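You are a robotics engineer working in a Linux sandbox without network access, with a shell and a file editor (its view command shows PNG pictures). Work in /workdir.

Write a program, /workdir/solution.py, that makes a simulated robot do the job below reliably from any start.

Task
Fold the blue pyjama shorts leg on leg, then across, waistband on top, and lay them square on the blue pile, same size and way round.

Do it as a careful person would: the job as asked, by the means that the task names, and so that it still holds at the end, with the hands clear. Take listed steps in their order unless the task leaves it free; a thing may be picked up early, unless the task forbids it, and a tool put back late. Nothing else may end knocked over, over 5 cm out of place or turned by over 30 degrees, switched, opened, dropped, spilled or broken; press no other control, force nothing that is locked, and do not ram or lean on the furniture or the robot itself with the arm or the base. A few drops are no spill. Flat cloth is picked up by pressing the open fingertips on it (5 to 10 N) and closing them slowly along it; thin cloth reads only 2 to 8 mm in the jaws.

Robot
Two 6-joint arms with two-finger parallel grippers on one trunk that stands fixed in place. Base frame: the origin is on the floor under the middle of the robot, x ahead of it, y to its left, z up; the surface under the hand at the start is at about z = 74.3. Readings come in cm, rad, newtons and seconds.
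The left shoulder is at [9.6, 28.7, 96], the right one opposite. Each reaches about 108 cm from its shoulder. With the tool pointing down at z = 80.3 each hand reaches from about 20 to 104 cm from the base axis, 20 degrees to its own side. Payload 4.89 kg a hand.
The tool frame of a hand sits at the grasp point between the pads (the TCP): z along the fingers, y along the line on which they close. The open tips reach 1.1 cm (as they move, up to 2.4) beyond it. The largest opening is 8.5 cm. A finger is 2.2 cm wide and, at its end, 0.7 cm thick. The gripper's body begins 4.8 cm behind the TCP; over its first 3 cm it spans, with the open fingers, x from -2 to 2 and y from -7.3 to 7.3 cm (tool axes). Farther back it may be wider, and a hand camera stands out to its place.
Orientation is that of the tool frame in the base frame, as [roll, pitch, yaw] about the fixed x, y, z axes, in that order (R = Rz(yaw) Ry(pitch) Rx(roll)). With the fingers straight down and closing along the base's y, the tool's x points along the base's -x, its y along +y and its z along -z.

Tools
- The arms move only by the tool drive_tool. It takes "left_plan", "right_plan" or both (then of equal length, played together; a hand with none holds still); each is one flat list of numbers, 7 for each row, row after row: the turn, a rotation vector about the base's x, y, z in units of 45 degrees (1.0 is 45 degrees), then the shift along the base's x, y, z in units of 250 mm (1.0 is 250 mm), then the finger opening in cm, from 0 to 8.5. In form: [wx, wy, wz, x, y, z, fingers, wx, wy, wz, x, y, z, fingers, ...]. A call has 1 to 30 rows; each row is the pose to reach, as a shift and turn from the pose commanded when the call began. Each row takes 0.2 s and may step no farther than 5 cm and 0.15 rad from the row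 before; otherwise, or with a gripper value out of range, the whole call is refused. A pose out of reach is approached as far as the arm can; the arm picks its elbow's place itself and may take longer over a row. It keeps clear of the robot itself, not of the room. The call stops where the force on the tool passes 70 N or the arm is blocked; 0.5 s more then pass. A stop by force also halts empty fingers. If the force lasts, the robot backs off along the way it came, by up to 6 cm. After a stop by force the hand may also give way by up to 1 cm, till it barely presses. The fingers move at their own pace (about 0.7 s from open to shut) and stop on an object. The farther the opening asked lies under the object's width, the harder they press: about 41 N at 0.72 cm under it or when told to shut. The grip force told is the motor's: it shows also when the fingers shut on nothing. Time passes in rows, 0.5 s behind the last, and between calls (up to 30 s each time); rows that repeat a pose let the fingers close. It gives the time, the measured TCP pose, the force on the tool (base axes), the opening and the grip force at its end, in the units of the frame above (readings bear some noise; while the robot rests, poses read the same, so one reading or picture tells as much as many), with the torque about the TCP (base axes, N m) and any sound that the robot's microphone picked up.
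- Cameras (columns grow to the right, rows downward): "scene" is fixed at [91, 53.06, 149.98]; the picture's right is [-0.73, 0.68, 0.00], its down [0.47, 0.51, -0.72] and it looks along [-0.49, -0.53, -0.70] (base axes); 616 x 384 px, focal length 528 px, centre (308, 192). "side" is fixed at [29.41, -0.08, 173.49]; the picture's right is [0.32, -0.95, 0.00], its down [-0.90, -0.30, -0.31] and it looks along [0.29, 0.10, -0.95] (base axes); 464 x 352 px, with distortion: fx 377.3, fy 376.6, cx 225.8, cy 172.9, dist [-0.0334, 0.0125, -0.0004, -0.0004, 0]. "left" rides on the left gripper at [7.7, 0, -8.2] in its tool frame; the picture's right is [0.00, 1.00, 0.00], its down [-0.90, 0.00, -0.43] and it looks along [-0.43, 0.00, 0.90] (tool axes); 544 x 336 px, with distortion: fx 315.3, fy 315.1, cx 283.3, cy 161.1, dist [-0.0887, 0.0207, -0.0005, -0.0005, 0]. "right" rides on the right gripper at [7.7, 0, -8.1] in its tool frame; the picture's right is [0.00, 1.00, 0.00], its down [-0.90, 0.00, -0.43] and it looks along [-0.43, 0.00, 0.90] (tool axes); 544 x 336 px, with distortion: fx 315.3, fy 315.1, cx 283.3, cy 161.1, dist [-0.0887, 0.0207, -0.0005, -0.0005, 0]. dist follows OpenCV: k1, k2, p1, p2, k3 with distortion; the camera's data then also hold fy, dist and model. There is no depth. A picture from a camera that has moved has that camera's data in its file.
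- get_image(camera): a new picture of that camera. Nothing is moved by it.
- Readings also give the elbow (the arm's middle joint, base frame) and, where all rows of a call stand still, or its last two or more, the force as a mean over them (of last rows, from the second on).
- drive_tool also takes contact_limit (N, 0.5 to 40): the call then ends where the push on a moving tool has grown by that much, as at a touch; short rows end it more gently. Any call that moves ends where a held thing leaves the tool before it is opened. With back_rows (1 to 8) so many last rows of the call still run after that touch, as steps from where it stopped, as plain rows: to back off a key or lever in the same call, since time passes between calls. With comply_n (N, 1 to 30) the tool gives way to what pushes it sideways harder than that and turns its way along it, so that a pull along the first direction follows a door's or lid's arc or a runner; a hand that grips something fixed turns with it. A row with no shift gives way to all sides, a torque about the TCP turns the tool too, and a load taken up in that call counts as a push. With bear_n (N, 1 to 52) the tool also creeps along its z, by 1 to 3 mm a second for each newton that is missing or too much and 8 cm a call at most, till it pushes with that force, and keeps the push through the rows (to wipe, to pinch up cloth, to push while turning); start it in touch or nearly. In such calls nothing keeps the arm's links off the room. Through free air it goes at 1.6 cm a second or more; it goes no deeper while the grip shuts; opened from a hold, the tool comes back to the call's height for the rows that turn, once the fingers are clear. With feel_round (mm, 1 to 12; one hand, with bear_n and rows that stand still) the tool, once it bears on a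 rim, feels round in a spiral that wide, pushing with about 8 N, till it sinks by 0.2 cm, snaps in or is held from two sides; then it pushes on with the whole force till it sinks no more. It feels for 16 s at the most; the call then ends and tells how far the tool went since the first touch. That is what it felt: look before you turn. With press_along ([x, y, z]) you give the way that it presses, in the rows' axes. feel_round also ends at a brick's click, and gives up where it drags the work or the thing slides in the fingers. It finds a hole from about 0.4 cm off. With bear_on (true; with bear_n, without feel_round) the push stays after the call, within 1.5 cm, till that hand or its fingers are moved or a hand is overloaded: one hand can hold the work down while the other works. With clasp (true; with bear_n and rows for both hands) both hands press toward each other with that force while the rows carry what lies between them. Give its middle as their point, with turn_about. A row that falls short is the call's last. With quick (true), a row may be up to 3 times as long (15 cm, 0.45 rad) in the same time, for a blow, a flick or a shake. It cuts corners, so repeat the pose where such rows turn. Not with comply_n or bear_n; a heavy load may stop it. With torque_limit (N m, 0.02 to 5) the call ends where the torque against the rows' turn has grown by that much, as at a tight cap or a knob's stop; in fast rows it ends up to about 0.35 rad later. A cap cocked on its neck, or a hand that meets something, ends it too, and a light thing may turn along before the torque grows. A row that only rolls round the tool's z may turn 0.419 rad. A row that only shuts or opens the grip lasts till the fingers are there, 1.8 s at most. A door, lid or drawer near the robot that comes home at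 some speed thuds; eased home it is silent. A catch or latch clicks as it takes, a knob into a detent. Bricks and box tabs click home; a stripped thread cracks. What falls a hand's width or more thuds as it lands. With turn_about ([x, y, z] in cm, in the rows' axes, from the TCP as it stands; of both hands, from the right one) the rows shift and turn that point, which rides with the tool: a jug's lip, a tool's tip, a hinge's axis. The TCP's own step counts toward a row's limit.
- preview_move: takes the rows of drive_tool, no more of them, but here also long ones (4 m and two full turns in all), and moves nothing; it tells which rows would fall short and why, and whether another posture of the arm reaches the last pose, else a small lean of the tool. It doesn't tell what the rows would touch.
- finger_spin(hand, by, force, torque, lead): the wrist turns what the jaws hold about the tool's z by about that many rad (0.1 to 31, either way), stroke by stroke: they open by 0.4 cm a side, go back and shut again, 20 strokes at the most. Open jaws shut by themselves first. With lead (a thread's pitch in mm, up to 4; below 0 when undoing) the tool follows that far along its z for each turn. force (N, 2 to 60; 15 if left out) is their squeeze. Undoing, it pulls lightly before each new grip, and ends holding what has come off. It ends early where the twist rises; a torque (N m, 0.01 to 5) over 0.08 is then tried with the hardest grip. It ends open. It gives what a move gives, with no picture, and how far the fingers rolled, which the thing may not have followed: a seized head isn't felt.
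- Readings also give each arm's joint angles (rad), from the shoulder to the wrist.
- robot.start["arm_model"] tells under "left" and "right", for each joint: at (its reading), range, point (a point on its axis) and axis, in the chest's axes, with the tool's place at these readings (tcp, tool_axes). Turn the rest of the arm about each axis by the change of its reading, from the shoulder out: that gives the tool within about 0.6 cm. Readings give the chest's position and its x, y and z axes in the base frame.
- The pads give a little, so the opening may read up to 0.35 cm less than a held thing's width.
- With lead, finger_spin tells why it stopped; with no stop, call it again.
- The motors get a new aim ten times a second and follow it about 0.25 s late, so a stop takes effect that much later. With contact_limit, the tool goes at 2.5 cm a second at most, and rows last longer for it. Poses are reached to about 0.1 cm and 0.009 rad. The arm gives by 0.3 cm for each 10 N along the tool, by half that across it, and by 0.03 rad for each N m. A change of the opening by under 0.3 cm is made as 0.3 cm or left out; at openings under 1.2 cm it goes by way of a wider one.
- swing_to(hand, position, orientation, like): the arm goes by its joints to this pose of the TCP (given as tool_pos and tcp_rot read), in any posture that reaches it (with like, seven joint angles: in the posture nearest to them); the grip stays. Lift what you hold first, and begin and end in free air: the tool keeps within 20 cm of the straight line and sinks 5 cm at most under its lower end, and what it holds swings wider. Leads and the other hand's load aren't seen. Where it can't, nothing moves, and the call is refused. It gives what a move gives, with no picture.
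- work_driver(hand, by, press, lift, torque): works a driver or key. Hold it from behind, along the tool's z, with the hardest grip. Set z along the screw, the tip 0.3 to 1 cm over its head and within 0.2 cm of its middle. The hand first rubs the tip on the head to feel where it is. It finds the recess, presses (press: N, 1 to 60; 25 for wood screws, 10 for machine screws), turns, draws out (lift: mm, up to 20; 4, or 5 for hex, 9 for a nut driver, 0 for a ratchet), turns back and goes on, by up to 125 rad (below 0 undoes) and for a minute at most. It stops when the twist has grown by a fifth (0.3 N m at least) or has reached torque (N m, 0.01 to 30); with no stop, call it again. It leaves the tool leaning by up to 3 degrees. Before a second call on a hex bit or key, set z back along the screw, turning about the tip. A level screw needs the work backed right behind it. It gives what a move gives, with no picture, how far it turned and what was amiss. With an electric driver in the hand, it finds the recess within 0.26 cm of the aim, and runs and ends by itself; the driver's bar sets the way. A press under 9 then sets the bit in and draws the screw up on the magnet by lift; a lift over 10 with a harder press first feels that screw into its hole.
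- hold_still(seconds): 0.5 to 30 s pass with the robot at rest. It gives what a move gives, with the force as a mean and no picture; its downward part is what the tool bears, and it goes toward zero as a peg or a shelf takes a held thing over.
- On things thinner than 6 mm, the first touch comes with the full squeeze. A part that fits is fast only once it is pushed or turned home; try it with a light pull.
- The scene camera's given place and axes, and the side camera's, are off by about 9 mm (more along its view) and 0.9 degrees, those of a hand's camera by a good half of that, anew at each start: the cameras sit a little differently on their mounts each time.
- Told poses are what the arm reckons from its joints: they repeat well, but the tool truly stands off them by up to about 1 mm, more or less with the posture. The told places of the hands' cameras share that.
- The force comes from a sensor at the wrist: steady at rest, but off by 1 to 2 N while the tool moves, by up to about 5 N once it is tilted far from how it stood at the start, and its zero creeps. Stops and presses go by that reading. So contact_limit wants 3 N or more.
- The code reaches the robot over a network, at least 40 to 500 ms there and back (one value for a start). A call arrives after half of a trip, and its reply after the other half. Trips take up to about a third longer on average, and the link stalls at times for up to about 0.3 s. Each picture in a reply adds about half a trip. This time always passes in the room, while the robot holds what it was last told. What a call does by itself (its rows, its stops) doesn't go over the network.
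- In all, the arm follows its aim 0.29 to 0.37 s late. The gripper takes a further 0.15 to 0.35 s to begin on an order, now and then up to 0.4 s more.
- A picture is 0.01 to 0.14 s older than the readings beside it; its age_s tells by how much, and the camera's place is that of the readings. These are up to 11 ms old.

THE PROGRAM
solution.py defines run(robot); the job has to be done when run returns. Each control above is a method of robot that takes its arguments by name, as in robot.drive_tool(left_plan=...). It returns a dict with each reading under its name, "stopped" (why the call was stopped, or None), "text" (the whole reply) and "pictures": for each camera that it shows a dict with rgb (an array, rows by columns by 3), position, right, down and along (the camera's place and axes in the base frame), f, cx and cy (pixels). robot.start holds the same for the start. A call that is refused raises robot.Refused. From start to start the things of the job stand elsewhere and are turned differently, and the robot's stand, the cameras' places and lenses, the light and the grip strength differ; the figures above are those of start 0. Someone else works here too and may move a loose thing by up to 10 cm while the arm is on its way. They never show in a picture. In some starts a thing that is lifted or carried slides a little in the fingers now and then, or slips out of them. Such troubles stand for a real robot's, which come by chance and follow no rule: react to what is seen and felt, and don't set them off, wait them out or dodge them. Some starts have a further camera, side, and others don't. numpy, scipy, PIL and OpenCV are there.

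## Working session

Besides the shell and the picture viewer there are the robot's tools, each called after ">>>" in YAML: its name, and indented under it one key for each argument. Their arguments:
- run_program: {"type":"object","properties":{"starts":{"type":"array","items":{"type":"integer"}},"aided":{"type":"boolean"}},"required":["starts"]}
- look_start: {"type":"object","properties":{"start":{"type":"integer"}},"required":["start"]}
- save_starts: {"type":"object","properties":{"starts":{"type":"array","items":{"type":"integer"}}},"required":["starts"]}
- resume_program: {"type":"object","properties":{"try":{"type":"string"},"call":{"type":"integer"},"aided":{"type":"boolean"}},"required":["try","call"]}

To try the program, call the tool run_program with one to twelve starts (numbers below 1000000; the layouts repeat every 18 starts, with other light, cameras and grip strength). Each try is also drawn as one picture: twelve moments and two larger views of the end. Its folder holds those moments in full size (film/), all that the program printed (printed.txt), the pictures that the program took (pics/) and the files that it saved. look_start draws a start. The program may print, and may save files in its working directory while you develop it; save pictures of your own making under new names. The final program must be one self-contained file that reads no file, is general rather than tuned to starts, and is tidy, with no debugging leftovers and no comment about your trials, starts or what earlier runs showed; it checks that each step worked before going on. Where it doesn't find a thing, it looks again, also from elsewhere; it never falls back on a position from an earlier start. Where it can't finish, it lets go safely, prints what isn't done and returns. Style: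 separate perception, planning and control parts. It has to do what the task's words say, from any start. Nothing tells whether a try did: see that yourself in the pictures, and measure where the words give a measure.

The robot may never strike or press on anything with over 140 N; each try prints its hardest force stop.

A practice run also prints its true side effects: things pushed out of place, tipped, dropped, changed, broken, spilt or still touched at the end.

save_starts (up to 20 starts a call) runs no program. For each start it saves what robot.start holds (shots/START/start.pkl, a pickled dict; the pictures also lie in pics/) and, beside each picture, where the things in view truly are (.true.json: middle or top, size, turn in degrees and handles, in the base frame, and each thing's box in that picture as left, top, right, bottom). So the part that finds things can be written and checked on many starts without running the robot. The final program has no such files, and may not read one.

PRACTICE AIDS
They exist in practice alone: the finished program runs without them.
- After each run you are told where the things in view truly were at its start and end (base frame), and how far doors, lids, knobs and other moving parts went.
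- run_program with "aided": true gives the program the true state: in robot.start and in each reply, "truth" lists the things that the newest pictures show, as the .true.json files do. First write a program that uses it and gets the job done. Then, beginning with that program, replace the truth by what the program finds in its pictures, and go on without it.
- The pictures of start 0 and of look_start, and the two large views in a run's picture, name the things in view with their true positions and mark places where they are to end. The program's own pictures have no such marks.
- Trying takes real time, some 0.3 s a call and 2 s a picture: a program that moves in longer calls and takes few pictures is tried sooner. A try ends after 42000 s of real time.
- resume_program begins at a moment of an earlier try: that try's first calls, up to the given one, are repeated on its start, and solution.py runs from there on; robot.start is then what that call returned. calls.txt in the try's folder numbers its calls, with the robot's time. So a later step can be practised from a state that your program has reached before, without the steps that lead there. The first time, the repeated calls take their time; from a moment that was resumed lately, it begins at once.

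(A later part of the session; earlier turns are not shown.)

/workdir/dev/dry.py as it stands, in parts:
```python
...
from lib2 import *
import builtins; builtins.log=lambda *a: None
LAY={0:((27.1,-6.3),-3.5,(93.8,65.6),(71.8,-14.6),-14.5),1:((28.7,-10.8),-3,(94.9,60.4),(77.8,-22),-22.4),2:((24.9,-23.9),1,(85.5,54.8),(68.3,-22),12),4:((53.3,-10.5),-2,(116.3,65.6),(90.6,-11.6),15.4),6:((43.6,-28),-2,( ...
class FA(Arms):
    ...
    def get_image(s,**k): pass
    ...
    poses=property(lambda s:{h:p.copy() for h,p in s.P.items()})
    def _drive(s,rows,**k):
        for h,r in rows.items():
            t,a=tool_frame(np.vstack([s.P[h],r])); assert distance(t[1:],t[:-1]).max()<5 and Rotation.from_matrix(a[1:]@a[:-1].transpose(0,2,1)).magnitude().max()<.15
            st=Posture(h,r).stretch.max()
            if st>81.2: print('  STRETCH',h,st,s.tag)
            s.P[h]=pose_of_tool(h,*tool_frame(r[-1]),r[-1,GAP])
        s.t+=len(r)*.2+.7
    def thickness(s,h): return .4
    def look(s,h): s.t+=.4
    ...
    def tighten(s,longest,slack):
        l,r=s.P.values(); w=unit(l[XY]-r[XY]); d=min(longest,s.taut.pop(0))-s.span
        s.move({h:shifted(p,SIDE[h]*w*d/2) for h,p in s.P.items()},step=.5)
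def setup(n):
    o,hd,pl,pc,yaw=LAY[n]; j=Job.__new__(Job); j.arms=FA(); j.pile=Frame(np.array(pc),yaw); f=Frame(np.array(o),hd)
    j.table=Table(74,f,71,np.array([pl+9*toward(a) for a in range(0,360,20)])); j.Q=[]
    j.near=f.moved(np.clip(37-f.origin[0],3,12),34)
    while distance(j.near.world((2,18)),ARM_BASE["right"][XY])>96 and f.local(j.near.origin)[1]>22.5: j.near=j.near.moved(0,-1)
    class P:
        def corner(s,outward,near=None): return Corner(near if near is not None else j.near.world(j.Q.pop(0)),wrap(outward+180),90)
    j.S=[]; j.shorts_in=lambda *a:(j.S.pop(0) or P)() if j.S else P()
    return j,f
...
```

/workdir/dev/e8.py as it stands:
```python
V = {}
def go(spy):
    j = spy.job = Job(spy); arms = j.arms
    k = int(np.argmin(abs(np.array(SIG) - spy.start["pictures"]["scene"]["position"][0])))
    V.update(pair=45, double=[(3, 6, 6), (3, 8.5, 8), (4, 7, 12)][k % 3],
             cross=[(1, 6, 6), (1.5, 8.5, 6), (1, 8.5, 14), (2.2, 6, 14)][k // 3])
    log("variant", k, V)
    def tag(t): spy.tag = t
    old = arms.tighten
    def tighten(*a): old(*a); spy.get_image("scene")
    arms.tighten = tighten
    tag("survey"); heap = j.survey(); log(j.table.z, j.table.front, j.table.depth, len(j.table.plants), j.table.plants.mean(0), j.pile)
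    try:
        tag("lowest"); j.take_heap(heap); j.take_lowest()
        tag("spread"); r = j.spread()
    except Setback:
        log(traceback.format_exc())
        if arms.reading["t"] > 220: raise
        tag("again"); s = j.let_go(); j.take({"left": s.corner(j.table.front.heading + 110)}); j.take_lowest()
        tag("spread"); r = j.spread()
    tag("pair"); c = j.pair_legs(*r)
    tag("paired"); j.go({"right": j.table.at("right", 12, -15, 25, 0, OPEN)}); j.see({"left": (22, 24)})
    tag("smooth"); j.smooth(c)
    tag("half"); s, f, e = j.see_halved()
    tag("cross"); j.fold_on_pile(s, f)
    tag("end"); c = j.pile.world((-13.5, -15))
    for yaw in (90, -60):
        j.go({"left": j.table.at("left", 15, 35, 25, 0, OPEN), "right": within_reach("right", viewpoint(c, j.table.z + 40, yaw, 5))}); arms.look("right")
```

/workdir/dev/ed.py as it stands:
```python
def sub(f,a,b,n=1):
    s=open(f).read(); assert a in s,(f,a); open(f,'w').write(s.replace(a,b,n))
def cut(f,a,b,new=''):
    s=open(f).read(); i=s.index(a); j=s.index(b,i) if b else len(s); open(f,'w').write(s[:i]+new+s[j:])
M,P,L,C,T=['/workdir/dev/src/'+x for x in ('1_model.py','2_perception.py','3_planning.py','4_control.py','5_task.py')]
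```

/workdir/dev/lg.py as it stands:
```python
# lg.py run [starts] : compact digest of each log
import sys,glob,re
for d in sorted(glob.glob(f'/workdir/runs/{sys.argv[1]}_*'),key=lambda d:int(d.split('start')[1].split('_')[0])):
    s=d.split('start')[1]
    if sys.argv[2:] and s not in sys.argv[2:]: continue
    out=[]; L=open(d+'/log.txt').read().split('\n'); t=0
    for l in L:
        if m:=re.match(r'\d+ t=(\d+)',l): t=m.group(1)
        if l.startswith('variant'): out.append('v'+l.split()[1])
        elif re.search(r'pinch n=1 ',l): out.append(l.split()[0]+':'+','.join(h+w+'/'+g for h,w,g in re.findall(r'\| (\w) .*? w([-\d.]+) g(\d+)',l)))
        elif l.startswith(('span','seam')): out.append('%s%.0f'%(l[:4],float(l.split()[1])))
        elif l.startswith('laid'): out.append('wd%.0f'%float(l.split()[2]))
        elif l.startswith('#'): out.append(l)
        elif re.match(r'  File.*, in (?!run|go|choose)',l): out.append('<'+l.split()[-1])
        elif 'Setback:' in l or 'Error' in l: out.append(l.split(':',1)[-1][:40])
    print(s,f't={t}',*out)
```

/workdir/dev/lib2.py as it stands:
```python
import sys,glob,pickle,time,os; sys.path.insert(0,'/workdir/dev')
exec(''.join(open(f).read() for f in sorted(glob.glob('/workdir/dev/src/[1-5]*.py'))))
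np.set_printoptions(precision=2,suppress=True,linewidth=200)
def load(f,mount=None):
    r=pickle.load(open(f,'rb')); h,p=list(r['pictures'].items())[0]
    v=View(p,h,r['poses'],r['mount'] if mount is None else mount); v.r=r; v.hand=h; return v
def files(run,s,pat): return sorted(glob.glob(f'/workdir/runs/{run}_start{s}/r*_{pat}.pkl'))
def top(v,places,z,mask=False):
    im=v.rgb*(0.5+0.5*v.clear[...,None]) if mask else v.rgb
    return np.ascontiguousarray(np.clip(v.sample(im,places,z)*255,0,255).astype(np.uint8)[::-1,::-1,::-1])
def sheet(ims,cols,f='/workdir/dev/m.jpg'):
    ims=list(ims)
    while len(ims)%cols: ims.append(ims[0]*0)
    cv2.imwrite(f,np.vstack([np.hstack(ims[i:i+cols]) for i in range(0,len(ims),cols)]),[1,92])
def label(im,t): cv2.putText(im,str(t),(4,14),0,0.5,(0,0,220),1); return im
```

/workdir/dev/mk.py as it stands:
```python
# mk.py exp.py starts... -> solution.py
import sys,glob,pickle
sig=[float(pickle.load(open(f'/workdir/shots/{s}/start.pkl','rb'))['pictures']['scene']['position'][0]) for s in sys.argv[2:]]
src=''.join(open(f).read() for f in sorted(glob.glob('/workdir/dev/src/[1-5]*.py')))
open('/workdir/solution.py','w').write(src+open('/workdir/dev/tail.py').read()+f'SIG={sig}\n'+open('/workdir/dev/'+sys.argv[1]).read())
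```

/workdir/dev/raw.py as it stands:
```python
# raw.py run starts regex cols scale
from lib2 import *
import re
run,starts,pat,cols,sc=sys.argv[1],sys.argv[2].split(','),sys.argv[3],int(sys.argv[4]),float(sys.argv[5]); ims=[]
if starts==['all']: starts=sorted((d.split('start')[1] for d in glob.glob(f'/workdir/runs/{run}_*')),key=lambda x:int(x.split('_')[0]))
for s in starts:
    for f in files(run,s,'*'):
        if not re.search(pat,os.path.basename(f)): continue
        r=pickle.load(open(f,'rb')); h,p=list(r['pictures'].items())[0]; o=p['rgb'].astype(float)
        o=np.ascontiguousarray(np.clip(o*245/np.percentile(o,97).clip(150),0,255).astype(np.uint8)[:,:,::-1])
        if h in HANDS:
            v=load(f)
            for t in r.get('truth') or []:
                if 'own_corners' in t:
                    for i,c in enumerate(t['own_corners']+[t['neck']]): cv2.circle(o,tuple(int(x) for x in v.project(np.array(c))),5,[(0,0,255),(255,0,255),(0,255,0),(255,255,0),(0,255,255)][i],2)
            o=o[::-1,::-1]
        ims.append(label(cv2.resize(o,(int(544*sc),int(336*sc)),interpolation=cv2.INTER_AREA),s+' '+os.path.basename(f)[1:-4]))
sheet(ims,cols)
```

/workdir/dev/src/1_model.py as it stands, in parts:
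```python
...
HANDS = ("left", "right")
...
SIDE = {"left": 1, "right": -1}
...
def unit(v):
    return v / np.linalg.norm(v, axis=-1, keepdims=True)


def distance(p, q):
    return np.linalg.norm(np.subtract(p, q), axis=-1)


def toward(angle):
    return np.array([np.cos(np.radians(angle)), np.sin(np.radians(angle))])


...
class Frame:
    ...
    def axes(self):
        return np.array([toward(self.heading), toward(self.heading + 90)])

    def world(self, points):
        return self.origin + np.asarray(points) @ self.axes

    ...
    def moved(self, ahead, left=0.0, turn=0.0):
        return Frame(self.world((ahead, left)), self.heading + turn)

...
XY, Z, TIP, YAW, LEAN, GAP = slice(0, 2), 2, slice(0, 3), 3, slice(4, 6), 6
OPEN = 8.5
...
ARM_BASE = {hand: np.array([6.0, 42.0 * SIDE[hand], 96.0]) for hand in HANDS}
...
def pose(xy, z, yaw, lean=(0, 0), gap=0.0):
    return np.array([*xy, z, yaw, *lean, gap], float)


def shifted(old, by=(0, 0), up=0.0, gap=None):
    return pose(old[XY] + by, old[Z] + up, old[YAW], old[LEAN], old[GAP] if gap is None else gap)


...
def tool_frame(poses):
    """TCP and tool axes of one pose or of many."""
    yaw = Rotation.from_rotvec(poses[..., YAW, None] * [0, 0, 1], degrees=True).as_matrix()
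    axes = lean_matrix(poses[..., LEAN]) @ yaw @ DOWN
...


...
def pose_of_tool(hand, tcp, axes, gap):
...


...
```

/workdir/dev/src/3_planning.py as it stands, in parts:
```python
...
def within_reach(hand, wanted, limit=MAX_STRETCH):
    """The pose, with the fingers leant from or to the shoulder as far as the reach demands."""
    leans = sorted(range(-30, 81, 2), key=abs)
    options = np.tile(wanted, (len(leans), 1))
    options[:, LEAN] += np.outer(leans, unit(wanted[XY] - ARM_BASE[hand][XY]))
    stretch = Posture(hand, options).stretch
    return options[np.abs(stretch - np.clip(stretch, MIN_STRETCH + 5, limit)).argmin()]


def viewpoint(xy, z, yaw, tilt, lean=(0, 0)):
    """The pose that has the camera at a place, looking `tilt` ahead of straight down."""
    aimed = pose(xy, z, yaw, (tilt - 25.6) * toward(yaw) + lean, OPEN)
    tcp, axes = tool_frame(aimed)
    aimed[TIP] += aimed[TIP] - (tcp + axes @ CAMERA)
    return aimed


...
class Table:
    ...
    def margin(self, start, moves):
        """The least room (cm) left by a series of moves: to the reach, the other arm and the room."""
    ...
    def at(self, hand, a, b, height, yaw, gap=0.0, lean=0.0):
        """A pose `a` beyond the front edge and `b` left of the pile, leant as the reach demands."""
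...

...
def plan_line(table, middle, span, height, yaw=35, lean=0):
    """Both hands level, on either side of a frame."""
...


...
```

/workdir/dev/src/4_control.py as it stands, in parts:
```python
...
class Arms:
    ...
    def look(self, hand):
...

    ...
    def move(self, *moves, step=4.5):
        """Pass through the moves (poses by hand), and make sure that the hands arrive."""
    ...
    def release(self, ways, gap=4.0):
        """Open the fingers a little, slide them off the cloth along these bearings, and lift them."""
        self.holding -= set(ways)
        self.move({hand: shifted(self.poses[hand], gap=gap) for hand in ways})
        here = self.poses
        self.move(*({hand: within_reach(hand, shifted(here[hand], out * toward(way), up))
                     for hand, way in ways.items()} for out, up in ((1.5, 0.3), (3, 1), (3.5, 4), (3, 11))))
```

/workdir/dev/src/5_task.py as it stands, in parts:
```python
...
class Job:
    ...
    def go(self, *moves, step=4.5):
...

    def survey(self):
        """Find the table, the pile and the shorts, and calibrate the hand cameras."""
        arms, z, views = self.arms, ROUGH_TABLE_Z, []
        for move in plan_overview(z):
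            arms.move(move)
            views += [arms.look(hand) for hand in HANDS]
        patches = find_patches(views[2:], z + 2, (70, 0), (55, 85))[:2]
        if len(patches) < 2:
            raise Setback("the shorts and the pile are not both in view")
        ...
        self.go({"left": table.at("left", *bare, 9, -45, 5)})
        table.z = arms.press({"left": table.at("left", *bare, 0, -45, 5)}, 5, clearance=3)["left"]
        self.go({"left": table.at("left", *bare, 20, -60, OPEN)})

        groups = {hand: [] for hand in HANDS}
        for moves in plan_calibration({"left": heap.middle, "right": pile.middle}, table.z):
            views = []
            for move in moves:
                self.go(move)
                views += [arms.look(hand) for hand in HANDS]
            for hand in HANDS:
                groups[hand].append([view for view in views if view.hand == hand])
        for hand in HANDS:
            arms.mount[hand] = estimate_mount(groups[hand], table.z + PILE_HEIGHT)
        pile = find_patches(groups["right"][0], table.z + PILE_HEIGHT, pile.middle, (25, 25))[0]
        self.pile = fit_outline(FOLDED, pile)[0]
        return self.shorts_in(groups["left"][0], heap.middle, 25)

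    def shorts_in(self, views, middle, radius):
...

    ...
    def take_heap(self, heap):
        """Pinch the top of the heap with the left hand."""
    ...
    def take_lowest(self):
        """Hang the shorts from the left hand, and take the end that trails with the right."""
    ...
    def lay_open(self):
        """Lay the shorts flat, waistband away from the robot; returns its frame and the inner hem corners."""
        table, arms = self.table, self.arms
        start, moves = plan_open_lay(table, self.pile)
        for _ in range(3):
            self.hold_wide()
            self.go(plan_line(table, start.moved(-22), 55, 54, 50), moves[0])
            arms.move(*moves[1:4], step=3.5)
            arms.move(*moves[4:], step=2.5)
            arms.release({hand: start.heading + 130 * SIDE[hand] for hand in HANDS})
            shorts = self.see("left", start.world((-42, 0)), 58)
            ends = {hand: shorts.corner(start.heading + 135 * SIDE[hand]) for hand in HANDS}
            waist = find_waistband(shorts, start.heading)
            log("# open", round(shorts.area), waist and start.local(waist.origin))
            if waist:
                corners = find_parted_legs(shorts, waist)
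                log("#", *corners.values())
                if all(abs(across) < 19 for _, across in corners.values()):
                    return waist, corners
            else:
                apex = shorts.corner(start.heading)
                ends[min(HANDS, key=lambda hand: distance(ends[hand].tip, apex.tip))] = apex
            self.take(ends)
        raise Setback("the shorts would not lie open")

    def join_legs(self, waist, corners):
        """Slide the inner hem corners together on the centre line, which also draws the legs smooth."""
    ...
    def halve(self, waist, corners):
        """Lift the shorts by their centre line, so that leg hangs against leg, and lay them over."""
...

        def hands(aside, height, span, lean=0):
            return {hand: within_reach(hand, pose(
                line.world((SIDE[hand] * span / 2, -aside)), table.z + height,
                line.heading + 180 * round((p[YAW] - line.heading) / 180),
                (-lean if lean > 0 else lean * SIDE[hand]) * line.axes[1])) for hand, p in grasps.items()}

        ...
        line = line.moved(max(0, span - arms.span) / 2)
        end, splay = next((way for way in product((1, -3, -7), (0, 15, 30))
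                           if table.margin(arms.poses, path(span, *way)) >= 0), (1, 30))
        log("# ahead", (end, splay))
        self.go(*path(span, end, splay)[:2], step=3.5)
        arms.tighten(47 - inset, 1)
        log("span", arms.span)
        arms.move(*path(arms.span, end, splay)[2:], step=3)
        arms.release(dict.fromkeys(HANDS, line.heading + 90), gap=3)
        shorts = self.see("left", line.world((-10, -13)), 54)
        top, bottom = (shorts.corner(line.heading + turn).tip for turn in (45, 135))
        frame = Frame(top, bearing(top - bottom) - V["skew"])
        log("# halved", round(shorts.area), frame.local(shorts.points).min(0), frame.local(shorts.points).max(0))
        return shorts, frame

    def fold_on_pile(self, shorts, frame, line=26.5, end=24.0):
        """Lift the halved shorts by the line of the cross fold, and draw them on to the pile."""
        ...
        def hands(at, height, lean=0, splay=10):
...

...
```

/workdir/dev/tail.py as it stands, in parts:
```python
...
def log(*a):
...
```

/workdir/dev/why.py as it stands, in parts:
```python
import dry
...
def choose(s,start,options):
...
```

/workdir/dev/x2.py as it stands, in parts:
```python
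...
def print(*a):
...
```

```bash
cd /workdir/dev; python - <<'E'
from ed import *
cut(T,'        def hands(aside,','        arms.release(dict.fromkeys(HANDS, line.heading + 90)','''        def hands(aside, height, span, leans):
            return {hand: within_reach(hand, pose(
                line.world((SIDE[hand] * span / 2, -aside)), table.z + height,
                line.heading + 180 * round((grasps[hand][YAW] - line.heading) / 180),
                lean * line.axes[1])) for hand, lean in zip(HANDS, leans)}

        def path(span, end, lean):
            high, low = (0, lean), (-30, lean / 2 - 30)
            return [hands(4, 22, min(span, arms.span - 1), high), hands(end + 26, 29, span, high),
                    hands(end + 28, 28, span, high), hands(end + 25, 23, span, high),
                    hands(end + 2, 3, span, low), hands(end, 1.2, span, low)]

        span = 41 - inset
        line = line.moved(max(0, span - arms.span) / 2)
        end, lean = max(product((1, 4, -3, -7), (0, 20, 40, 60)),
                        key=lambda way: min(0, table.margin(arms.poses, path(span, *way))))
        log("# ahead", (end, lean, round(table.margin(arms.poses, path(span, end, lean)))))
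        self.go(*path(span, end, lean)[:2], step=3.5)
        arms.tighten(47 - inset, 1)
        log("span", arms.span)
        arms.move(*path(arms.span, end, lean)[2:], step=3)
''')
E
sed -i 's/            if st>81.2: print(.*/&\n        if len(rows)==2 and hasattr(s,"T") and (m:=s.T.margin(s.P,[{h:r[-1] for h,r in rows.items()}])) < -.5 and len(r)<7: print("  MARGIN",round(m,1),s.tag)\n        for h,r in rows.items():/; s/; j.Q=\[\]$/; j.Q=[]; j.arms.T=j.table/' dry.py
time python why.py 4 6 12 16 17
```

```text
  MARGIN -0.6 halve
4 ok 147 [-9. 32.] -2 0.1 (1, 60, 1) [ 4.   -4.58]
  MARGIN -2.1 halve
6 ok 149 [ 1. 34.] -2 0.0 (1, 20, 2) [-0.   -4.58]
  MARGIN -0.7 halve
  MARGIN -4.3 halve
12 ok 149 [-3. 39.] -10 0.1 (1, 40, 1) [ 4.   -4.58]
  MARGIN -4.6 halve
16 ok 148 [-2. 28.] -10 0.0 (1, 40, 0) [ 4.   -4.58]
  MARGIN -1.1 halve
17 ok 147 [-6. 34.] 2 0.1 (1, 40, 1) [-7.   -4.58]
real	0m4.725s
user	0m4.810s
sys	0m0.047s
```

```bash
cd /workdir/dev; python - <<'E'
from ed import *
cut(C,'        self.move(*({hand: within_reach(hand, shifted(here[hand], out',None,'''        self.move(*({hand: within_reach(hand, shifted(here[hand], out * toward(way), up))
                     for hand, way in ways.items()} for out, up in ((1.5, 0.3), (3, 1), (3.5, 4))),
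                  {hand: at_ease(hand, shifted(here[hand], 3 * toward(way), 9)) for hand, way in ways.items()})
''')
sub(L,'def viewpoint(','''def at_ease(hand, wanted):
    """The pose with the wrist drawn a little toward its own shoulder."""
    return within_reach(hand, pose(wanted[XY], wanted[Z], wanted[YAW],
                                   15 * unit(wanted[XY] - ARM_BASE[hand][XY]), wanted[GAP]))


def viewpoint(''')
cut('dry.py','    def _drive(','    def thickness','''    def _drive(s,rows,**k):
        n=len(next(iter(rows.values()))); m=s.T.margin(s.P,[{h:r[i] for h,r in rows.items()} for i in range(n)])
        if m<-.3: print("  MARGIN",round(m,1),s.tag,[f.function for f in inspect.stack(0)[1:4]],n)
        for h,r in rows.items():
            t,a=tool_frame(np.vstack([s.P[h],r])); assert distance(t[1:],t[:-1]).max()<5 and Rotation.from_matrix(a[1:]@a[:-1].transpose(0,2,1)).magnitude().max()<.15
            s.P[h]=pose_of_tool(h,*tool_frame(r[-1]),r[-1,GAP])
        s.t+=len(r)*.2+.7
''')
sub('dry.py','import builtins;','import builtins,inspect;')
E
time python why.py
```

```text
  MARGIN -0.9 halve ['move', 'halve', '<module>'] 15
  MARGIN -0.5 halve ['move', 'release', 'halve'] 1
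  MARGIN -2.7 halve ['move', 'release', 'halve'] 9
0 ok 148 [ 3.76 32.  ] -2 0.0 (1, 0, 0) [ 4.   -4.58]
  MARGIN -1.6 halve ['move', 'release', 'halve'] 9
1 ok 148 [ 3. 32.] -2 0.0 (1, 0, 1) [ 4.   -4.58]
  MARGIN -2.2 cross ['move', 'release', 'fold_on_pile'] 7
2 ok 150 [ 5.71 36.  ] -6 1.2 (1, 0, 2) [ 4.   -4.58]
  MARGIN -1.0 halve ['move', 'release', 'halve'] 8
4 ok 148 [-9. 32.] -2 0.1 (1, 60, 1) [ 4.   -4.58]
  MARGIN -1.1 halve ['move', 'release', 'halve'] 8
6 ok 150 [ 1. 34.] -2 0.0 (1, 20, 2) [-0.   -4.58]
  MARGIN -1.5 halve ['move', 'release', 'halve'] 9
7 ok 147 [ 4.05 34.  ] -2 0.0 (1, 0, 0) [ 4.   -4.58]
  MARGIN -1.0 halve ['move', 'halve', '<module>'] 15
  MARGIN -0.7 halve ['move', 'release', 'halve'] 1
  MARGIN -2.0 halve ['move', 'release', 'halve'] 8
12 ok 150 [-3. 39.] -10 0.1 (1, 40, 1) [ 4.   -4.58]
  MARGIN -1.1 halve ['move', 'release', 'halve'] 9
  MARGIN -0.5 cross ['move', 'release', 'fold_on_pile'] 6
13 ok 148 [ 9.19 34.  ] -2 0.0 (1, 0, 1) [ 4.   -4.58]
  MARGIN -0.5 halve ['move', 'release', 'halve'] 9
  MARGIN -1.5 cross ['move', 'release', 'fold_on_pile'] 8
14 ok 151 [ 3.96 36.  ] -10 1.3 (1, 0, 2) [ 4.   -4.58]
15 ok 149 [ 3. 35.] -2 0.0 (1, 0, 1) [ 4.   -4.58]
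  MARGIN -0.6 halve ['move', 'press', 'pinch'] 3
  MARGIN -1.2 halve ['move', 'halve', '<module>'] 15
  MARGIN -0.4 halve ['move', 'release', 'halve'] 1
  MARGIN -1.6 halve ['move', 'release', 'halve'] 8
   margin -1.1 apart [ 6.  3.  2.  4.  6.  7. 10. 15. 21.] w2 tool stretch 58.7 74.0 roll 16.0 65.0 low [np.float64(16.0), np.float64(16.0)]
      [ 45.33  26.2  118.26  -2.5   -3.6    0.16   8.5 ] [59.48 -2.96 99.   -2.5   0.    0.    8.5 ]
16 halve the arms have no room for the next move [-2. 28.] -10 0.0 (1, 40, 0) ['', '']
  MARGIN -0.9 halve ['move', 'release', 'halve'] 7
17 ok 148 [-6. 34.] 2 0.1 (1, 40, 1) [-7.   -4.58]
real	0m15.468s
user	0m15.465s
sys	0m0.106s
```

```bash
cd /workdir/dev; python - <<'E'
from ed import *
sub(L,'range(-30, 81, 2)','range(-50, 81, 2)')
sub(T,'''product((1, 4, -3, -7), (0, 20, 40, 60)),
                        key=lambda way: min(0, table.margin(arms.poses, path(span, *way))))''','''product((2, 4, -2, -6), (0, 20, 40, 60)),
                        key=lambda way: min(0.5, table.margin(arms.poses, path(span, *way))))''')
sub(T,'hands(end, 1.2, span, low)]','hands(end, 1.2, span, low), hands(end - 3.5, 5, span, low)]')
sub(T,'lean)[2:], step=3)','lean)[2:-1], step=3)')
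sub(T,'''        self.go(move)
        return self.shorts_in([self.arms.look(hand)], xy, 55)''','''        self.travel(move)
        return self.shorts_in([self.arms.look(hand)], xy, 55)''')
sub(T,'''    def survey(self):''','''    def travel(self, move):
        """Make a move with free hands: together, or else one after the other."""
        options = [[move]] + [[{hand: move[hand]}, move] for hand in move]
        self.arms.move(*self.table.choose(self.arms.poses, options))

    def survey(self):''')
sub(T,'plan_line(table, start.moved(-22), 55, 54, 50)','plan_line(table, start.moved(-22), 55, 54, 50, 15)')
open('e8.py','w').write('''V = {}
def go(spy):
    j = spy.job = Job(spy); arms = j.arms
    k = int(np.argmin(abs(np.array(SIG) - spy.start["pictures"]["scene"]["position"][0])))
    V.update(body=k % 2, bear=(k // 2) % 2, waist=[(5, 7, 10), (7, 8.5, 14), (3, 8.5, 14)][k % 3], skew=6, cross=(1.5, 8.5, 14))
    log("variant", k, V)
    def tag(t): spy.tag = t
    old = arms.tighten
    def tighten(*a): old(*a); spy.get_image("scene")
    arms.tighten = tighten
    tag("survey"); heap = j.survey(); log(j.table.z, j.table.front, j.table.depth, len(j.table.plants), j.table.plants.mean(0), j.pile)
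    tag("lowest"); j.take_heap(heap); j.take_lowest()
    tag("open"); r = j.lay_open()
    tag("join"); r = j.join_legs(*r)
    tag("halve"); r = j.halve(*r)
    tag("cross"); j.fold_on_pile(*r)
    tag("end"); c = j.pile.world((-13.5, -15)); spy.get_image("scene")
    for yaw in (90, -60):
        j.travel({"left": j.table.at("left", 15, 35, 25, 0, OPEN), "right": within_reach("right", viewpoint(c, j.table.z + 40, yaw, 5))}); arms.look("right")
''')
E
time python why.py; python mk.py e8.py 0 2 4 6 7 12 13 14 16 17 1 15
```

```text
0 ok 148 [ 3.76 32.  ] -2 0.0 (2, 40, 1) [ 4.   -4.58]
1 ok 148 [ 3. 32.] -2 0.0 (2, 20, 1) [ 4.   -4.58]
  MARGIN -2.2 cross ['move', 'release', 'fold_on_pile'] 7
2 ok 150 [ 5.71 36.  ] -6 1.3 (2, 0, 2) [ 4.   -4.58]
4 ok 148 [-9. 32.] -2 0.1 (4, 60, 1) [ 4.   -4.58]
  MARGIN -1.0 halve ['move', 'release', 'halve'] 8
6 ok 150 [ 1. 34.] -2 0.0 (2, 20, 1) [-0.   -4.58]
  MARGIN -0.6 halve ['move', 'release', 'halve'] 8
7 ok 148 [ 4.05 34.  ] -2 0.0 (2, 20, 1) [ 4.   -4.58]
  MARGIN -0.9 halve ['move', 'release', 'halve'] 8
12 ok 150 [-3. 39.] -10 0.1 (2, 60, 1) [ 4.   -4.58]
  MARGIN -0.5 cross ['move', 'release', 'fold_on_pile'] 6
13 ok 148 [ 9.19 34.  ] -2 0.0 (2, 20, 2) [ 4.   -4.58]
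  MARGIN -1.5 cross ['move', 'release', 'fold_on_pile'] 8
14 ok 151 [ 3.96 36.  ] -10 1.4 (2, 0, 1) [ 4.   -4.58]
15 ok 149 [ 3. 35.] -2 0.0 (2, 0, 1) [ 4.   -4.58]
  MARGIN -0.6 halve ['move', 'press', 'pinch'] 3
  MARGIN -1.0 halve ['move', 'release', 'halve'] 8
16 ok 152 [-2. 28.] -10 0.0 (2, 60, 0) [ 4.   -4.58]
17 ok 149 [-6. 34.] 2 0.1 (2, 60, 2) [-7.   -4.58]
real	0m16.304s
user	0m16.369s
sys	0m0.079s
```

>>> run_program:
  starts: [0,2,4,6,7,12,13,14,16,17,1,15]
  aided: true

```text
start 0: the program ran to its end; ended at 166 s after 91 calls; force stops 0; side effects: none; picture: runs/024_start0/film.png
truly, at the start (base frame, cm): blue pyjama shorts middle [48.9, 14.0, 76.9], its own corners (two of the hem, then the upper outer ends) [[50.7, 21.9, 74.4], [53.6, 4.5, 74.4], [48.3, 15.0, 76.4], [51.1, 16.3, 77.1]], the middle of its top edge [52.1, 21.6, 76.7], 21% lying open; folded pyjama shorts middle [54.9, -26.2, 76.7], turned -105.0 degrees; folded pyjama shorts middle [53.5, -25.0, 75.1], turned -107.0 degrees; snake plant middle [91.6, 62.7, 99.3], turned -82.0 degrees
truly, at the end (base frame, cm): blue pyjama shorts middle [56.9, 30.8, 75.1], its own corners (two of the hem, then the upper outer ends) [[28.5, 39.1, 71.5], [39.6, 17.4, 74.6], [83.3, 22.1, 75.2], [68.3, 56.6, 75.8]], the middle of its top edge [78.1, 40.3, 74.5], 74% lying open; folded pyjama shorts middle [54.9, -26.2, 76.7], turned -105.0 degrees; folded pyjama shorts middle [53.5, -25.0, 75.1], turned -107.0 degrees
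Setback('the legs would not lie side by side')

start 2: the program ran to its end; ended at 214 s after 104 calls; force stops 0; side effects: none; picture: runs/024_start2/film.png
truly, at the start (base frame, cm): blue pyjama shorts middle [44.9, -0.8, 75.9], its own corners (two of the hem, then the upper outer ends) [[47.2, 7.0, 73.5], [49.1, -10.6, 73.5], [44.4, 0.2, 75.4], [47.3, 1.4, 76.1]], the middle of its top edge [48.5, 6.6, 75.8], 21% lying open; folded pyjama shorts middle [58.6, -39.9, 75.7], turned -78.0 degrees; folded pyjama shorts middle [57.0, -39.7, 74.1], turned -80.0 degrees
truly, at the end (base frame, cm): blue pyjama shorts middle [47.4, 17.5, 74.3], its own corners (two of the hem, then the upper outer ends) [[23.1, 19.7, 72.5], [29.3, -4.6, 74.7], [75.3, 9.4, 75.3], [56.7, 41.1, 74.6]], the middle of its top edge [68.4, 26.9, 73.6], 65% lying open; folded pyjama shorts middle [58.6, -39.9, 75.7], turned -78.0 degrees; folded pyjama shorts middle [57.0, -39.7, 74.1], turned -80.0 degrees
Setback('the legs would not lie side by side')

start 4: the program ran to its end; ended at 189 s after 112 calls; force stops 0; side effects: none; picture: runs/024_start4/film.png
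truly, at the start (base frame, cm): blue pyjama shorts middle [72.8, 13.1, 76.6], its own corners (two of the hem, then the upper outer ends) [[75.2, 20.8, 74.1], [76.9, 3.3, 74.1], [72.3, 14.1, 76.1], [75.2, 15.3, 76.8]], the middle of its top edge [76.5, 20.5, 76.4], 21% lying open; folded pyjama shorts middle [81.9, -30.1, 76.4], turned -74.0 degrees
truly, at the end (base frame, cm): blue pyjama shorts middle [74.5, 21.0, 74.8], its own corners (two of the hem, then the upper outer ends) [[54.3, 40.3, 71.4], [52.1, 7.1, 69.6], [94.8, 1.3, 76.0], [96.5, 38.6, 75.0]], the middle of its top edge [96.7, 19.8, 74.3], 76% lying open; folded pyjama shorts middle [81.9, -30.1, 76.4], turned -74.0 degrees; folded pyjama shorts middle [79.8, -29.6, 74.8], turned -77.0 degrees
Setback('the legs would not lie side by side')

start 6: the program ran to its end; ended at 255 s after 137 calls; force stops 0; side effects: pyjama shorts is still touched; picture: runs/024_start6/film.png
truly, at the start (base frame, cm): blue pyjama shorts middle [67.6, -5.0, 75.7], its own corners (two of the hem, then the upper outer ends) [[71.8, 1.9, 73.2], [69.1, -15.5, 73.2], [67.3, -3.8, 75.1], [70.5, -3.5, 75.8]], the middle of its top edge [73.0, 1.2, 75.5], 21% lying open; folded pyjama shorts middle [74.6, -47.4, 75.5], turned -77.0 degrees; folded pyjama shorts middle [72.6, -47.0, 73.8], turned -80.0 degrees
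truly, at the end (base frame, cm): blue pyjama shorts middle [71.9, 4.8, 74.2], its own corners (two of the hem, then the upper outer ends) [[53.5, 29.1, 73.8], [47.2, -17.9, 74.1], [90.5, -15.5, 74.1], [93.0, 22.3, 74.2]], the middle of its top edge [92.1, 3.1, 73.3], 62% lying open; folded pyjama shorts middle [72.6, -47.0, 73.8], turned -80.0 degrees; folded pyjama shorts middle [74.6, -47.4, 75.5], turned -77.0 degrees
Setback('the shorts would not lie open')

start 7: the program ran to its end; ended at 273 s after 132 calls; force stops 0; side effects: pyjama shorts is still touched; picture: runs/024_start7/film.png
truly, at the start (base frame, cm): blue pyjama shorts middle [48.3, 8.0, 77.1], its own corners (two of the hem, then the upper outer ends) [[50.1, 15.9, 74.6], [53.0, -1.5, 74.6], [47.6, 9.1, 76.6], [50.5, 10.4, 77.3]], the middle of its top edge [51.4, 15.6, 76.9], 21% lying open; folded pyjama shorts middle [45.2, -29.6, 76.9], turned -98.0 degrees; folded pyjama shorts middle [43.2, -29.2, 75.2], turned -101.0 degrees
truly, at the end (base frame, cm): blue pyjama shorts middle [60.0, 29.3, 75.6], its own corners (two of the hem, then the upper outer ends) [[38.3, 51.0, 74.8], [40.2, 1.5, 75.8], [80.6, 12.4, 76.7], [78.8, 49.3, 75.5]], the middle of its top edge [80.6, 30.4, 74.8], 62% lying open; folded pyjama shorts middle [43.2, -29.2, 75.2], turned -101.0 degrees; folded pyjama shorts middle [45.2, -29.6, 76.9], turned -98.0 degrees
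Setback('the shorts would not lie open')

start 12: the program ran to its end; ended at 266 s after 136 calls; force stops 0; side effects: pyjama shorts is still touched; picture: runs/024_start12/film.png
truly, at the start (base frame, cm): blue pyjama shorts middle [72.2, 4.9, 76.2], its own corners (two of the hem, then the upper outer ends) [[76.2, 11.9, 73.7], [73.9, -5.6, 73.7], [71.9, 6.0, 75.7], [75.0, 6.4, 76.4]], the middle of its top edge [77.4, 11.2, 76.0], 21% lying open; folded pyjama shorts middle [81.1, -31.4, 76.0], turned -84.0 degrees; folded pyjama shorts middle [79.2, -31.8, 74.4], turned -87.0 degrees
truly, at the end (base frame, cm): blue pyjama shorts middle [69.3, 16.9, 74.8], its own corners (two of the hem, then the upper outer ends) [[47.5, 39.3, 73.8], [49.3, -6.9, 72.6], [89.4, -1.1, 75.3], [88.2, 36.3, 75.1]], the middle of its top edge [89.6, 17.5, 73.9], 62% lying open; folded pyjama shorts middle [79.2, -31.8, 74.4], turned -87.0 degrees; folded pyjama shorts middle [81.1, -31.4, 76.0], turned -84.0 degrees
Setback('the shorts would not lie open')

start 13: the program ran to its end; ended at 237 s after 134 calls; force stops 1, the hardest at 88 N; side effects: pyjama shorts is still touched; picture: runs/024_start13/film.png
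truly, at the start (base frame, cm): blue pyjama shorts middle [43.0, 5.4, 75.8], its own corners (two of the hem, then the upper outer ends) [[45.9, 13.0, 73.3], [46.4, -4.6, 73.3], [42.6, 6.5, 75.3], [45.6, 7.4, 76.0]], the middle of its top edge [47.2, 12.5, 75.6], 21% lying open; folded pyjama shorts middle [49.0, -33.8, 75.6], turned -83.0 degrees; folded pyjama shorts middle [47.2, -33.7, 73.9], turned -86.0 degrees
truly, at the end (base frame, cm): blue pyjama shorts middle [54.5, 30.1, 74.2], its own corners (two of the hem, then the upper outer ends) [[31.1, 49.7, 73.6], [37.3, 2.5, 73.3], [76.7, 15.3, 75.0], [71.0, 52.0, 74.3]], the middle of its top edge [74.6, 33.5, 73.6], 61% lying open; folded pyjama shorts middle [47.2, -33.7, 73.9], turned -86.0 degrees; folded pyjama shorts middle [49.0, -33.8, 75.6], turned -83.0 degrees
Setback('the shorts would not lie open')

start 14: the program ran to its end; ended at 246 s after 135 calls; force stops 1, the hardest at 80 N; side effects: pyjama shorts is still touched; picture: runs/024_start14/film.png
truly, at the start (base frame, cm): blue pyjama shorts middle [53.2, 1.9, 76.6], its own corners (two of the hem, then the upper outer ends) [[55.8, 9.6, 74.1], [57.0, -8.0, 74.2], [52.7, 3.0, 76.1], [55.7, 4.0, 76.8]], the middle of its top edge [57.1, 9.2, 76.5], 21% lying open; folded pyjama shorts middle [63.7, -37.6, 76.4], turned -60.0 degrees; folded pyjama shorts middle [61.0, -37.2, 74.8], turned -63.0 degrees
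truly, at the end (base frame, cm): blue pyjama shorts middle [55.9, 23.9, 75.3], its own corners (two of the hem, then the upper outer ends) [[32.5, 40.6, 74.7], [42.7, -4.8, 74.1], [79.3, 11.1, 75.3], [68.2, 47.1, 75.4]], the middle of its top edge [74.4, 29.2, 74.3], 58% lying open; folded pyjama shorts middle [61.0, -37.2, 74.8], turned -63.0 degrees; folded pyjama shorts middle [63.7, -37.6, 76.4], turned -60.0 degrees
Setback('the shorts would not lie open')

start 16: the program ran to its end; ended at 290 s after 138 calls; force stops 0; side effects: none; picture: runs/024_start16/film.png
truly, at the start (base frame, cm): blue pyjama shorts middle [60.5, 29.6, 76.2], its own corners (two of the hem, then the upper outer ends) [[63.9, 36.9, 73.7], [63.2, 19.3, 73.7], [60.1, 30.7, 75.7], [63.2, 31.4, 76.4]], the middle of its top edge [65.2, 36.3, 76.0], 21% lying open; folded pyjama shorts middle [70.8, -6.0, 76.0], turned -104.0 degrees; folded pyjama shorts middle [69.5, -4.8, 74.3], turned -106.0 degrees
truly, at the end (base frame, cm): blue pyjama shorts middle [61.5, 47.5, 74.7], its own corners (two of the hem, then the upper outer ends) [[42.2, 70.4, 74.3], [36.4, 26.2, 72.8], [80.1, 28.3, 75.4], [83.4, 65.3, 74.7]], the middle of its top edge [82.0, 46.2, 73.8], 65% lying open; folded pyjama shorts middle [69.5, -4.8, 74.3], turned -106.0 degrees; folded pyjama shorts middle [70.8, -6.0, 76.0], turned -104.0 degrees
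Setback('the fingertips found nothing to press on')

start 17: the program ran to its end; ended at 228 s after 135 calls; force stops 0; side effects: none; picture: runs/024_start17/film.png
truly, at the start (base frame, cm): blue pyjama shorts middle [74.1, 1.3, 76.8], its own corners (two of the hem, then the upper outer ends) [[78.1, 8.3, 74.3], [75.7, -9.2, 74.3], [73.8, 2.4, 76.2], [76.9, 2.9, 76.9]], the middle of its top edge [79.3, 7.6, 76.6], 21% lying open; folded pyjama shorts middle [80.2, -40.3, 76.6], turned -98.0 degrees; folded pyjama shorts middle [78.2, -39.8, 74.9], turned -101.0 degrees
truly, at the end (base frame, cm): blue pyjama shorts middle [75.6, -36.1, 79.5], its own corners (two of the hem, then the upper outer ends) [[85.4, -32.6, 77.5], [76.1, -52.5, 77.8], [91.0, -43.1, 78.0], [89.7, -37.8, 77.5]], the middle of its top edge [88.1, -24.7, 78.6], 27% lying open; folded pyjama shorts middle [80.2, -40.3, 76.6], turned -98.0 degrees; folded pyjama shorts middle [78.2, -39.8, 74.9], turned -101.0 degrees

start 1: the program ran to its end; ended at 216 s after 107 calls; force stops 0; side effects: none; picture: runs/024_start1/film.png
truly, at the start (base frame, cm): blue pyjama shorts middle [50.6, 8.8, 77.1], its own corners (two of the hem, then the upper outer ends) [[52.7, 16.6, 74.6], [55.0, -0.9, 74.6], [50.0, 9.8, 76.6], [52.9, 11.0, 77.3]], the middle of its top edge [54.0, 16.2, 76.9], 21% lying open; folded pyjama shorts middle [59.5, -31.2, 76.9], turned -112.0 degrees; folded pyjama shorts middle [58.8, -29.5, 75.2], turned -115.0 degrees
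truly, at the end (base frame, cm): blue pyjama shorts middle [56.9, 24.8, 76.1], its own corners (two of the hem, then the upper outer ends) [[39.6, 50.5, 75.0], [76.1, 13.9, 75.1], [44.8, 1.2, 75.0], [71.2, 23.5, 76.4]], the middle of its top edge [59.0, 9.5, 75.2], 42% lying open; folded pyjama shorts middle [59.5, -31.2, 76.9], turned -112.0 degrees; folded pyjama shorts middle [58.8, -29.5, 75.2], turned -115.0 degrees
Setback('the corner is not where it was')

start 15: the program ran to its end; ended at 245 s after 138 calls; force stops 0; side effects: pyjama shorts is still touched; picture: runs/024_start15/film.png
truly, at the start (base frame, cm): blue pyjama shorts middle [56.0, 6.6, 76.9], its own corners (two of the hem, then the upper outer ends) [[60.3, 13.4, 74.5], [57.4, -3.9, 74.5], [55.8, 7.7, 76.4], [58.9, 8.1, 77.1]], the middle of its top edge [61.5, 12.7, 76.8], 21% lying open; folded pyjama shorts middle [64.6, -38.2, 76.7], turned -74.0 degrees; folded pyjama shorts middle [62.6, -37.9, 75.1], turned -76.0 degrees
truly, at the end (base frame, cm): blue pyjama shorts middle [66.1, 13.4, 75.5], its own corners (two of the hem, then the upper outer ends) [[46.4, 36.2, 74.4], [44.7, -11.5, 74.4], [84.9, -5.7, 75.2], [85.5, 32.0, 75.7]], the middle of its top edge [85.5, 13.2, 74.6], 59% lying open; folded pyjama shorts middle [62.6, -37.9, 75.1], turned -76.0 degrees; folded pyjama shorts middle [64.6, -38.2, 76.7], turned -74.0 degrees
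Setback('the shorts would not lie open')
```

```bash
cd /workdir/dev; python lg.py 024 | cut -c1-520; python raw.py 024 all 'r0[78]._left_open' 4 0.65
```

```text
0 t=166 v0 41:l0.37/11 53:r0.76/15 span43 71:l0.71/17 span59 # open 1514 [-13.31   5.41] # [-30.47  14.18] [-43.81 -15.08] <join_legs  the legs would not lie side by side
1 t=216 v10 45:l0.41/90 58:r0.27/91 span41 76:l0.49/18 span59 # open 1406 None 97:l0.35/32,r0.41/91 span59 # open 983 [-24.69   1.12] <lay_open <find_parted_legs <corner  the corner is not where it was
2 t=214 v1 43:l0.36/72 55:r0.19/73 span42 73:l0.19/72 span59 # open 1492 [-7.86 -1.99] # [-33.95  16.33] [-39.65  -8.63] # joined 1511 [-43.6   0. ] [-40.61   0.  ] <join_legs  the legs would not lie side by side
4 t=189 v2 43:l0.36/94 55:r0.36/12 span42 73:l0.39/31 span59 # open 1754 [-5.6   2.77] # [-40.67  10.46] [-41.62 -14.43] # joined 1829 [-41.45   3.87] [-42.55  -2.72] # joined 1841 [-41.93   2.24] [-42.27  -1.15] # joined 1843 [-41.99   1.25] [-42.1   -0.54] <join_legs  the legs would not lie side by side
6 t=255 v3 44:l0.2/84 56:r0.29/83 span44 74:l0.49/19 span59 # open 1619 [-7.15  1.35] # [-41.7   24.14] [-39.45 -10.86] 95:l0.49/14,r0.32/83 span59 # open 1482 [-8.05  0.79] # [-42.87  23.21] [-42.74 -25.06] 116:l0.43/16,r0.32/18 span59 # open 1461 [-8.56  1.02] # [-42.12  23.36] [-42.57 -25.16] 137:l0.49/9,r0.23/83 <lay_open  the shorts would not lie open
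7 t=273 v4 41:l0.33/67 54:r0.18/67 span41 72:l0.37/67 span59 # open 1629 [-6.99 -1.43] # [-41.86  27.79] [-40.52  -3.65] 92:l0.41/17,r0.41/11 span59 # open 1445 [-8.42 -1.48] # [-40.86  27.51] [-36.94  -7.35] 112:l0.37/67,r0.33/67 span59 # open 1384 [-9.37 -1.77] # [-40.97  26.33] [-41.42 -23.42] 132:l0.41/20,r0.37/65 <lay_open  the shorts would not lie open
12 t=266 v5 41:l0.16/85 54:r0.32/86 span43 71:l0.28/85 span59 # open 1514 [-8.65 -0.61] # [-42.61  24.14] [-35.46 -10.64] 93:l0.44/24,r0.39/24 span59 # open 1427 [-8.3   0.77] # [-41.97  24.73] [-42.32 -23.37] 114:l0.44/23,r0.44/18 span59 # open 1435 [-8.08 -0.2 ] # [-43.06  23.91] [-41.92 -24.4 ] 136:l0.48/14,r0.32/85 <lay_open  the shorts would not lie open
13 t=237 v6 43:l0.62/9 56:r0.31/54 span43 74:l0.35/54 span59 # open 1560 [-5.16 -0.35] # [-42.95  28.35] [-41.   -10.26] 94:l0.47/9,r0.35/54 span59 # open 1417 [-8.01 -1.51] # [-42.57  24.99] [-42.75 -22.71] 114:l0.35/53,r0.31/53 span59 # open 1400 [-9.21 -0.68] # [-40.57  26.84] [-42.77 -22.06] 134:l0.35/53,r0.43/6 <lay_open  the shorts would not lie open
14 t=246 v7 43:l0.19/35 55:r0.43/8 span43 73:l0.43/20 span59 # open 1514 [-8.03 -0.59] # [-40.18  25.56] [-37.17  -6.51] 93:l0.56/4,r0.4/34 span59 # open 1433 [-8.95 -1.46] # [-41.95  26.41] [-35.53 -10.36] 114:l0.4/35,r0.37/35 span59 # open 1356 [-10.48  -1.63] # [-39.25  26.9 ] [-39.99 -22.51] 135:l0.4/34,r0.47/4 <lay_open  the shorts would not lie open
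15 t=245 v11 44:l0.2/55 56:r0.36/55 span43 74:l0.49/9 span59 # open 1410 [-8.27 -0.16] # [-43.66  21.83] [-29.1 -12.1] 96:l0.4/19,r0.68/13 span59 # open 1362 [-9.05  0.99] # [-41.74  23.06] [-40.74 -25.95] 117:l0.49/6,r0.4/18 span59 # open 1363 [-9.03  0.46] # [-42.32  22.58] [-39.99 -26.78] 138:l0.36/55,r0.36/55 <lay_open  the shorts would not lie open
16 t=290 v8 43:l0.4/73 55:r0.32/11 span43 73:l0.72/18 span59 # open 1599 [-8.42  2.38] # [-42.48  19.81] [-37.77  -8.53] 93:l0.4/14,r0.2/24 span59 # open 1587 [-6.22  4.02] # [-43.96  20.79] [-39.78 -14.4 ] 113:l0.36/25,r0.24/73 span59 # open 1489 [-6.13  2.58] # [-44.38  21.32] [-44.26 -23.88] <lay_open <take <pinch <press  the fingertips found nothing to press o
17 t=227 v9 44:l0.16/76 56:r0.48/8 span43 74:l0.36/75 span59 # open 1615 [-7.52  1.14] # [-37.64  12.22] [-37.02  -8.84] # joined 1865 [-43.17   0.  ] [-42.82   0.  ] 103:l0.6/12,r0.44/75 # ahead (2, 60, 1) span38 # halved 1122 [-47.9  -30.84] [2.51 0.65] 121:l0.84/73,r0.48/48 # ahead [-7.12 -5.32]
```

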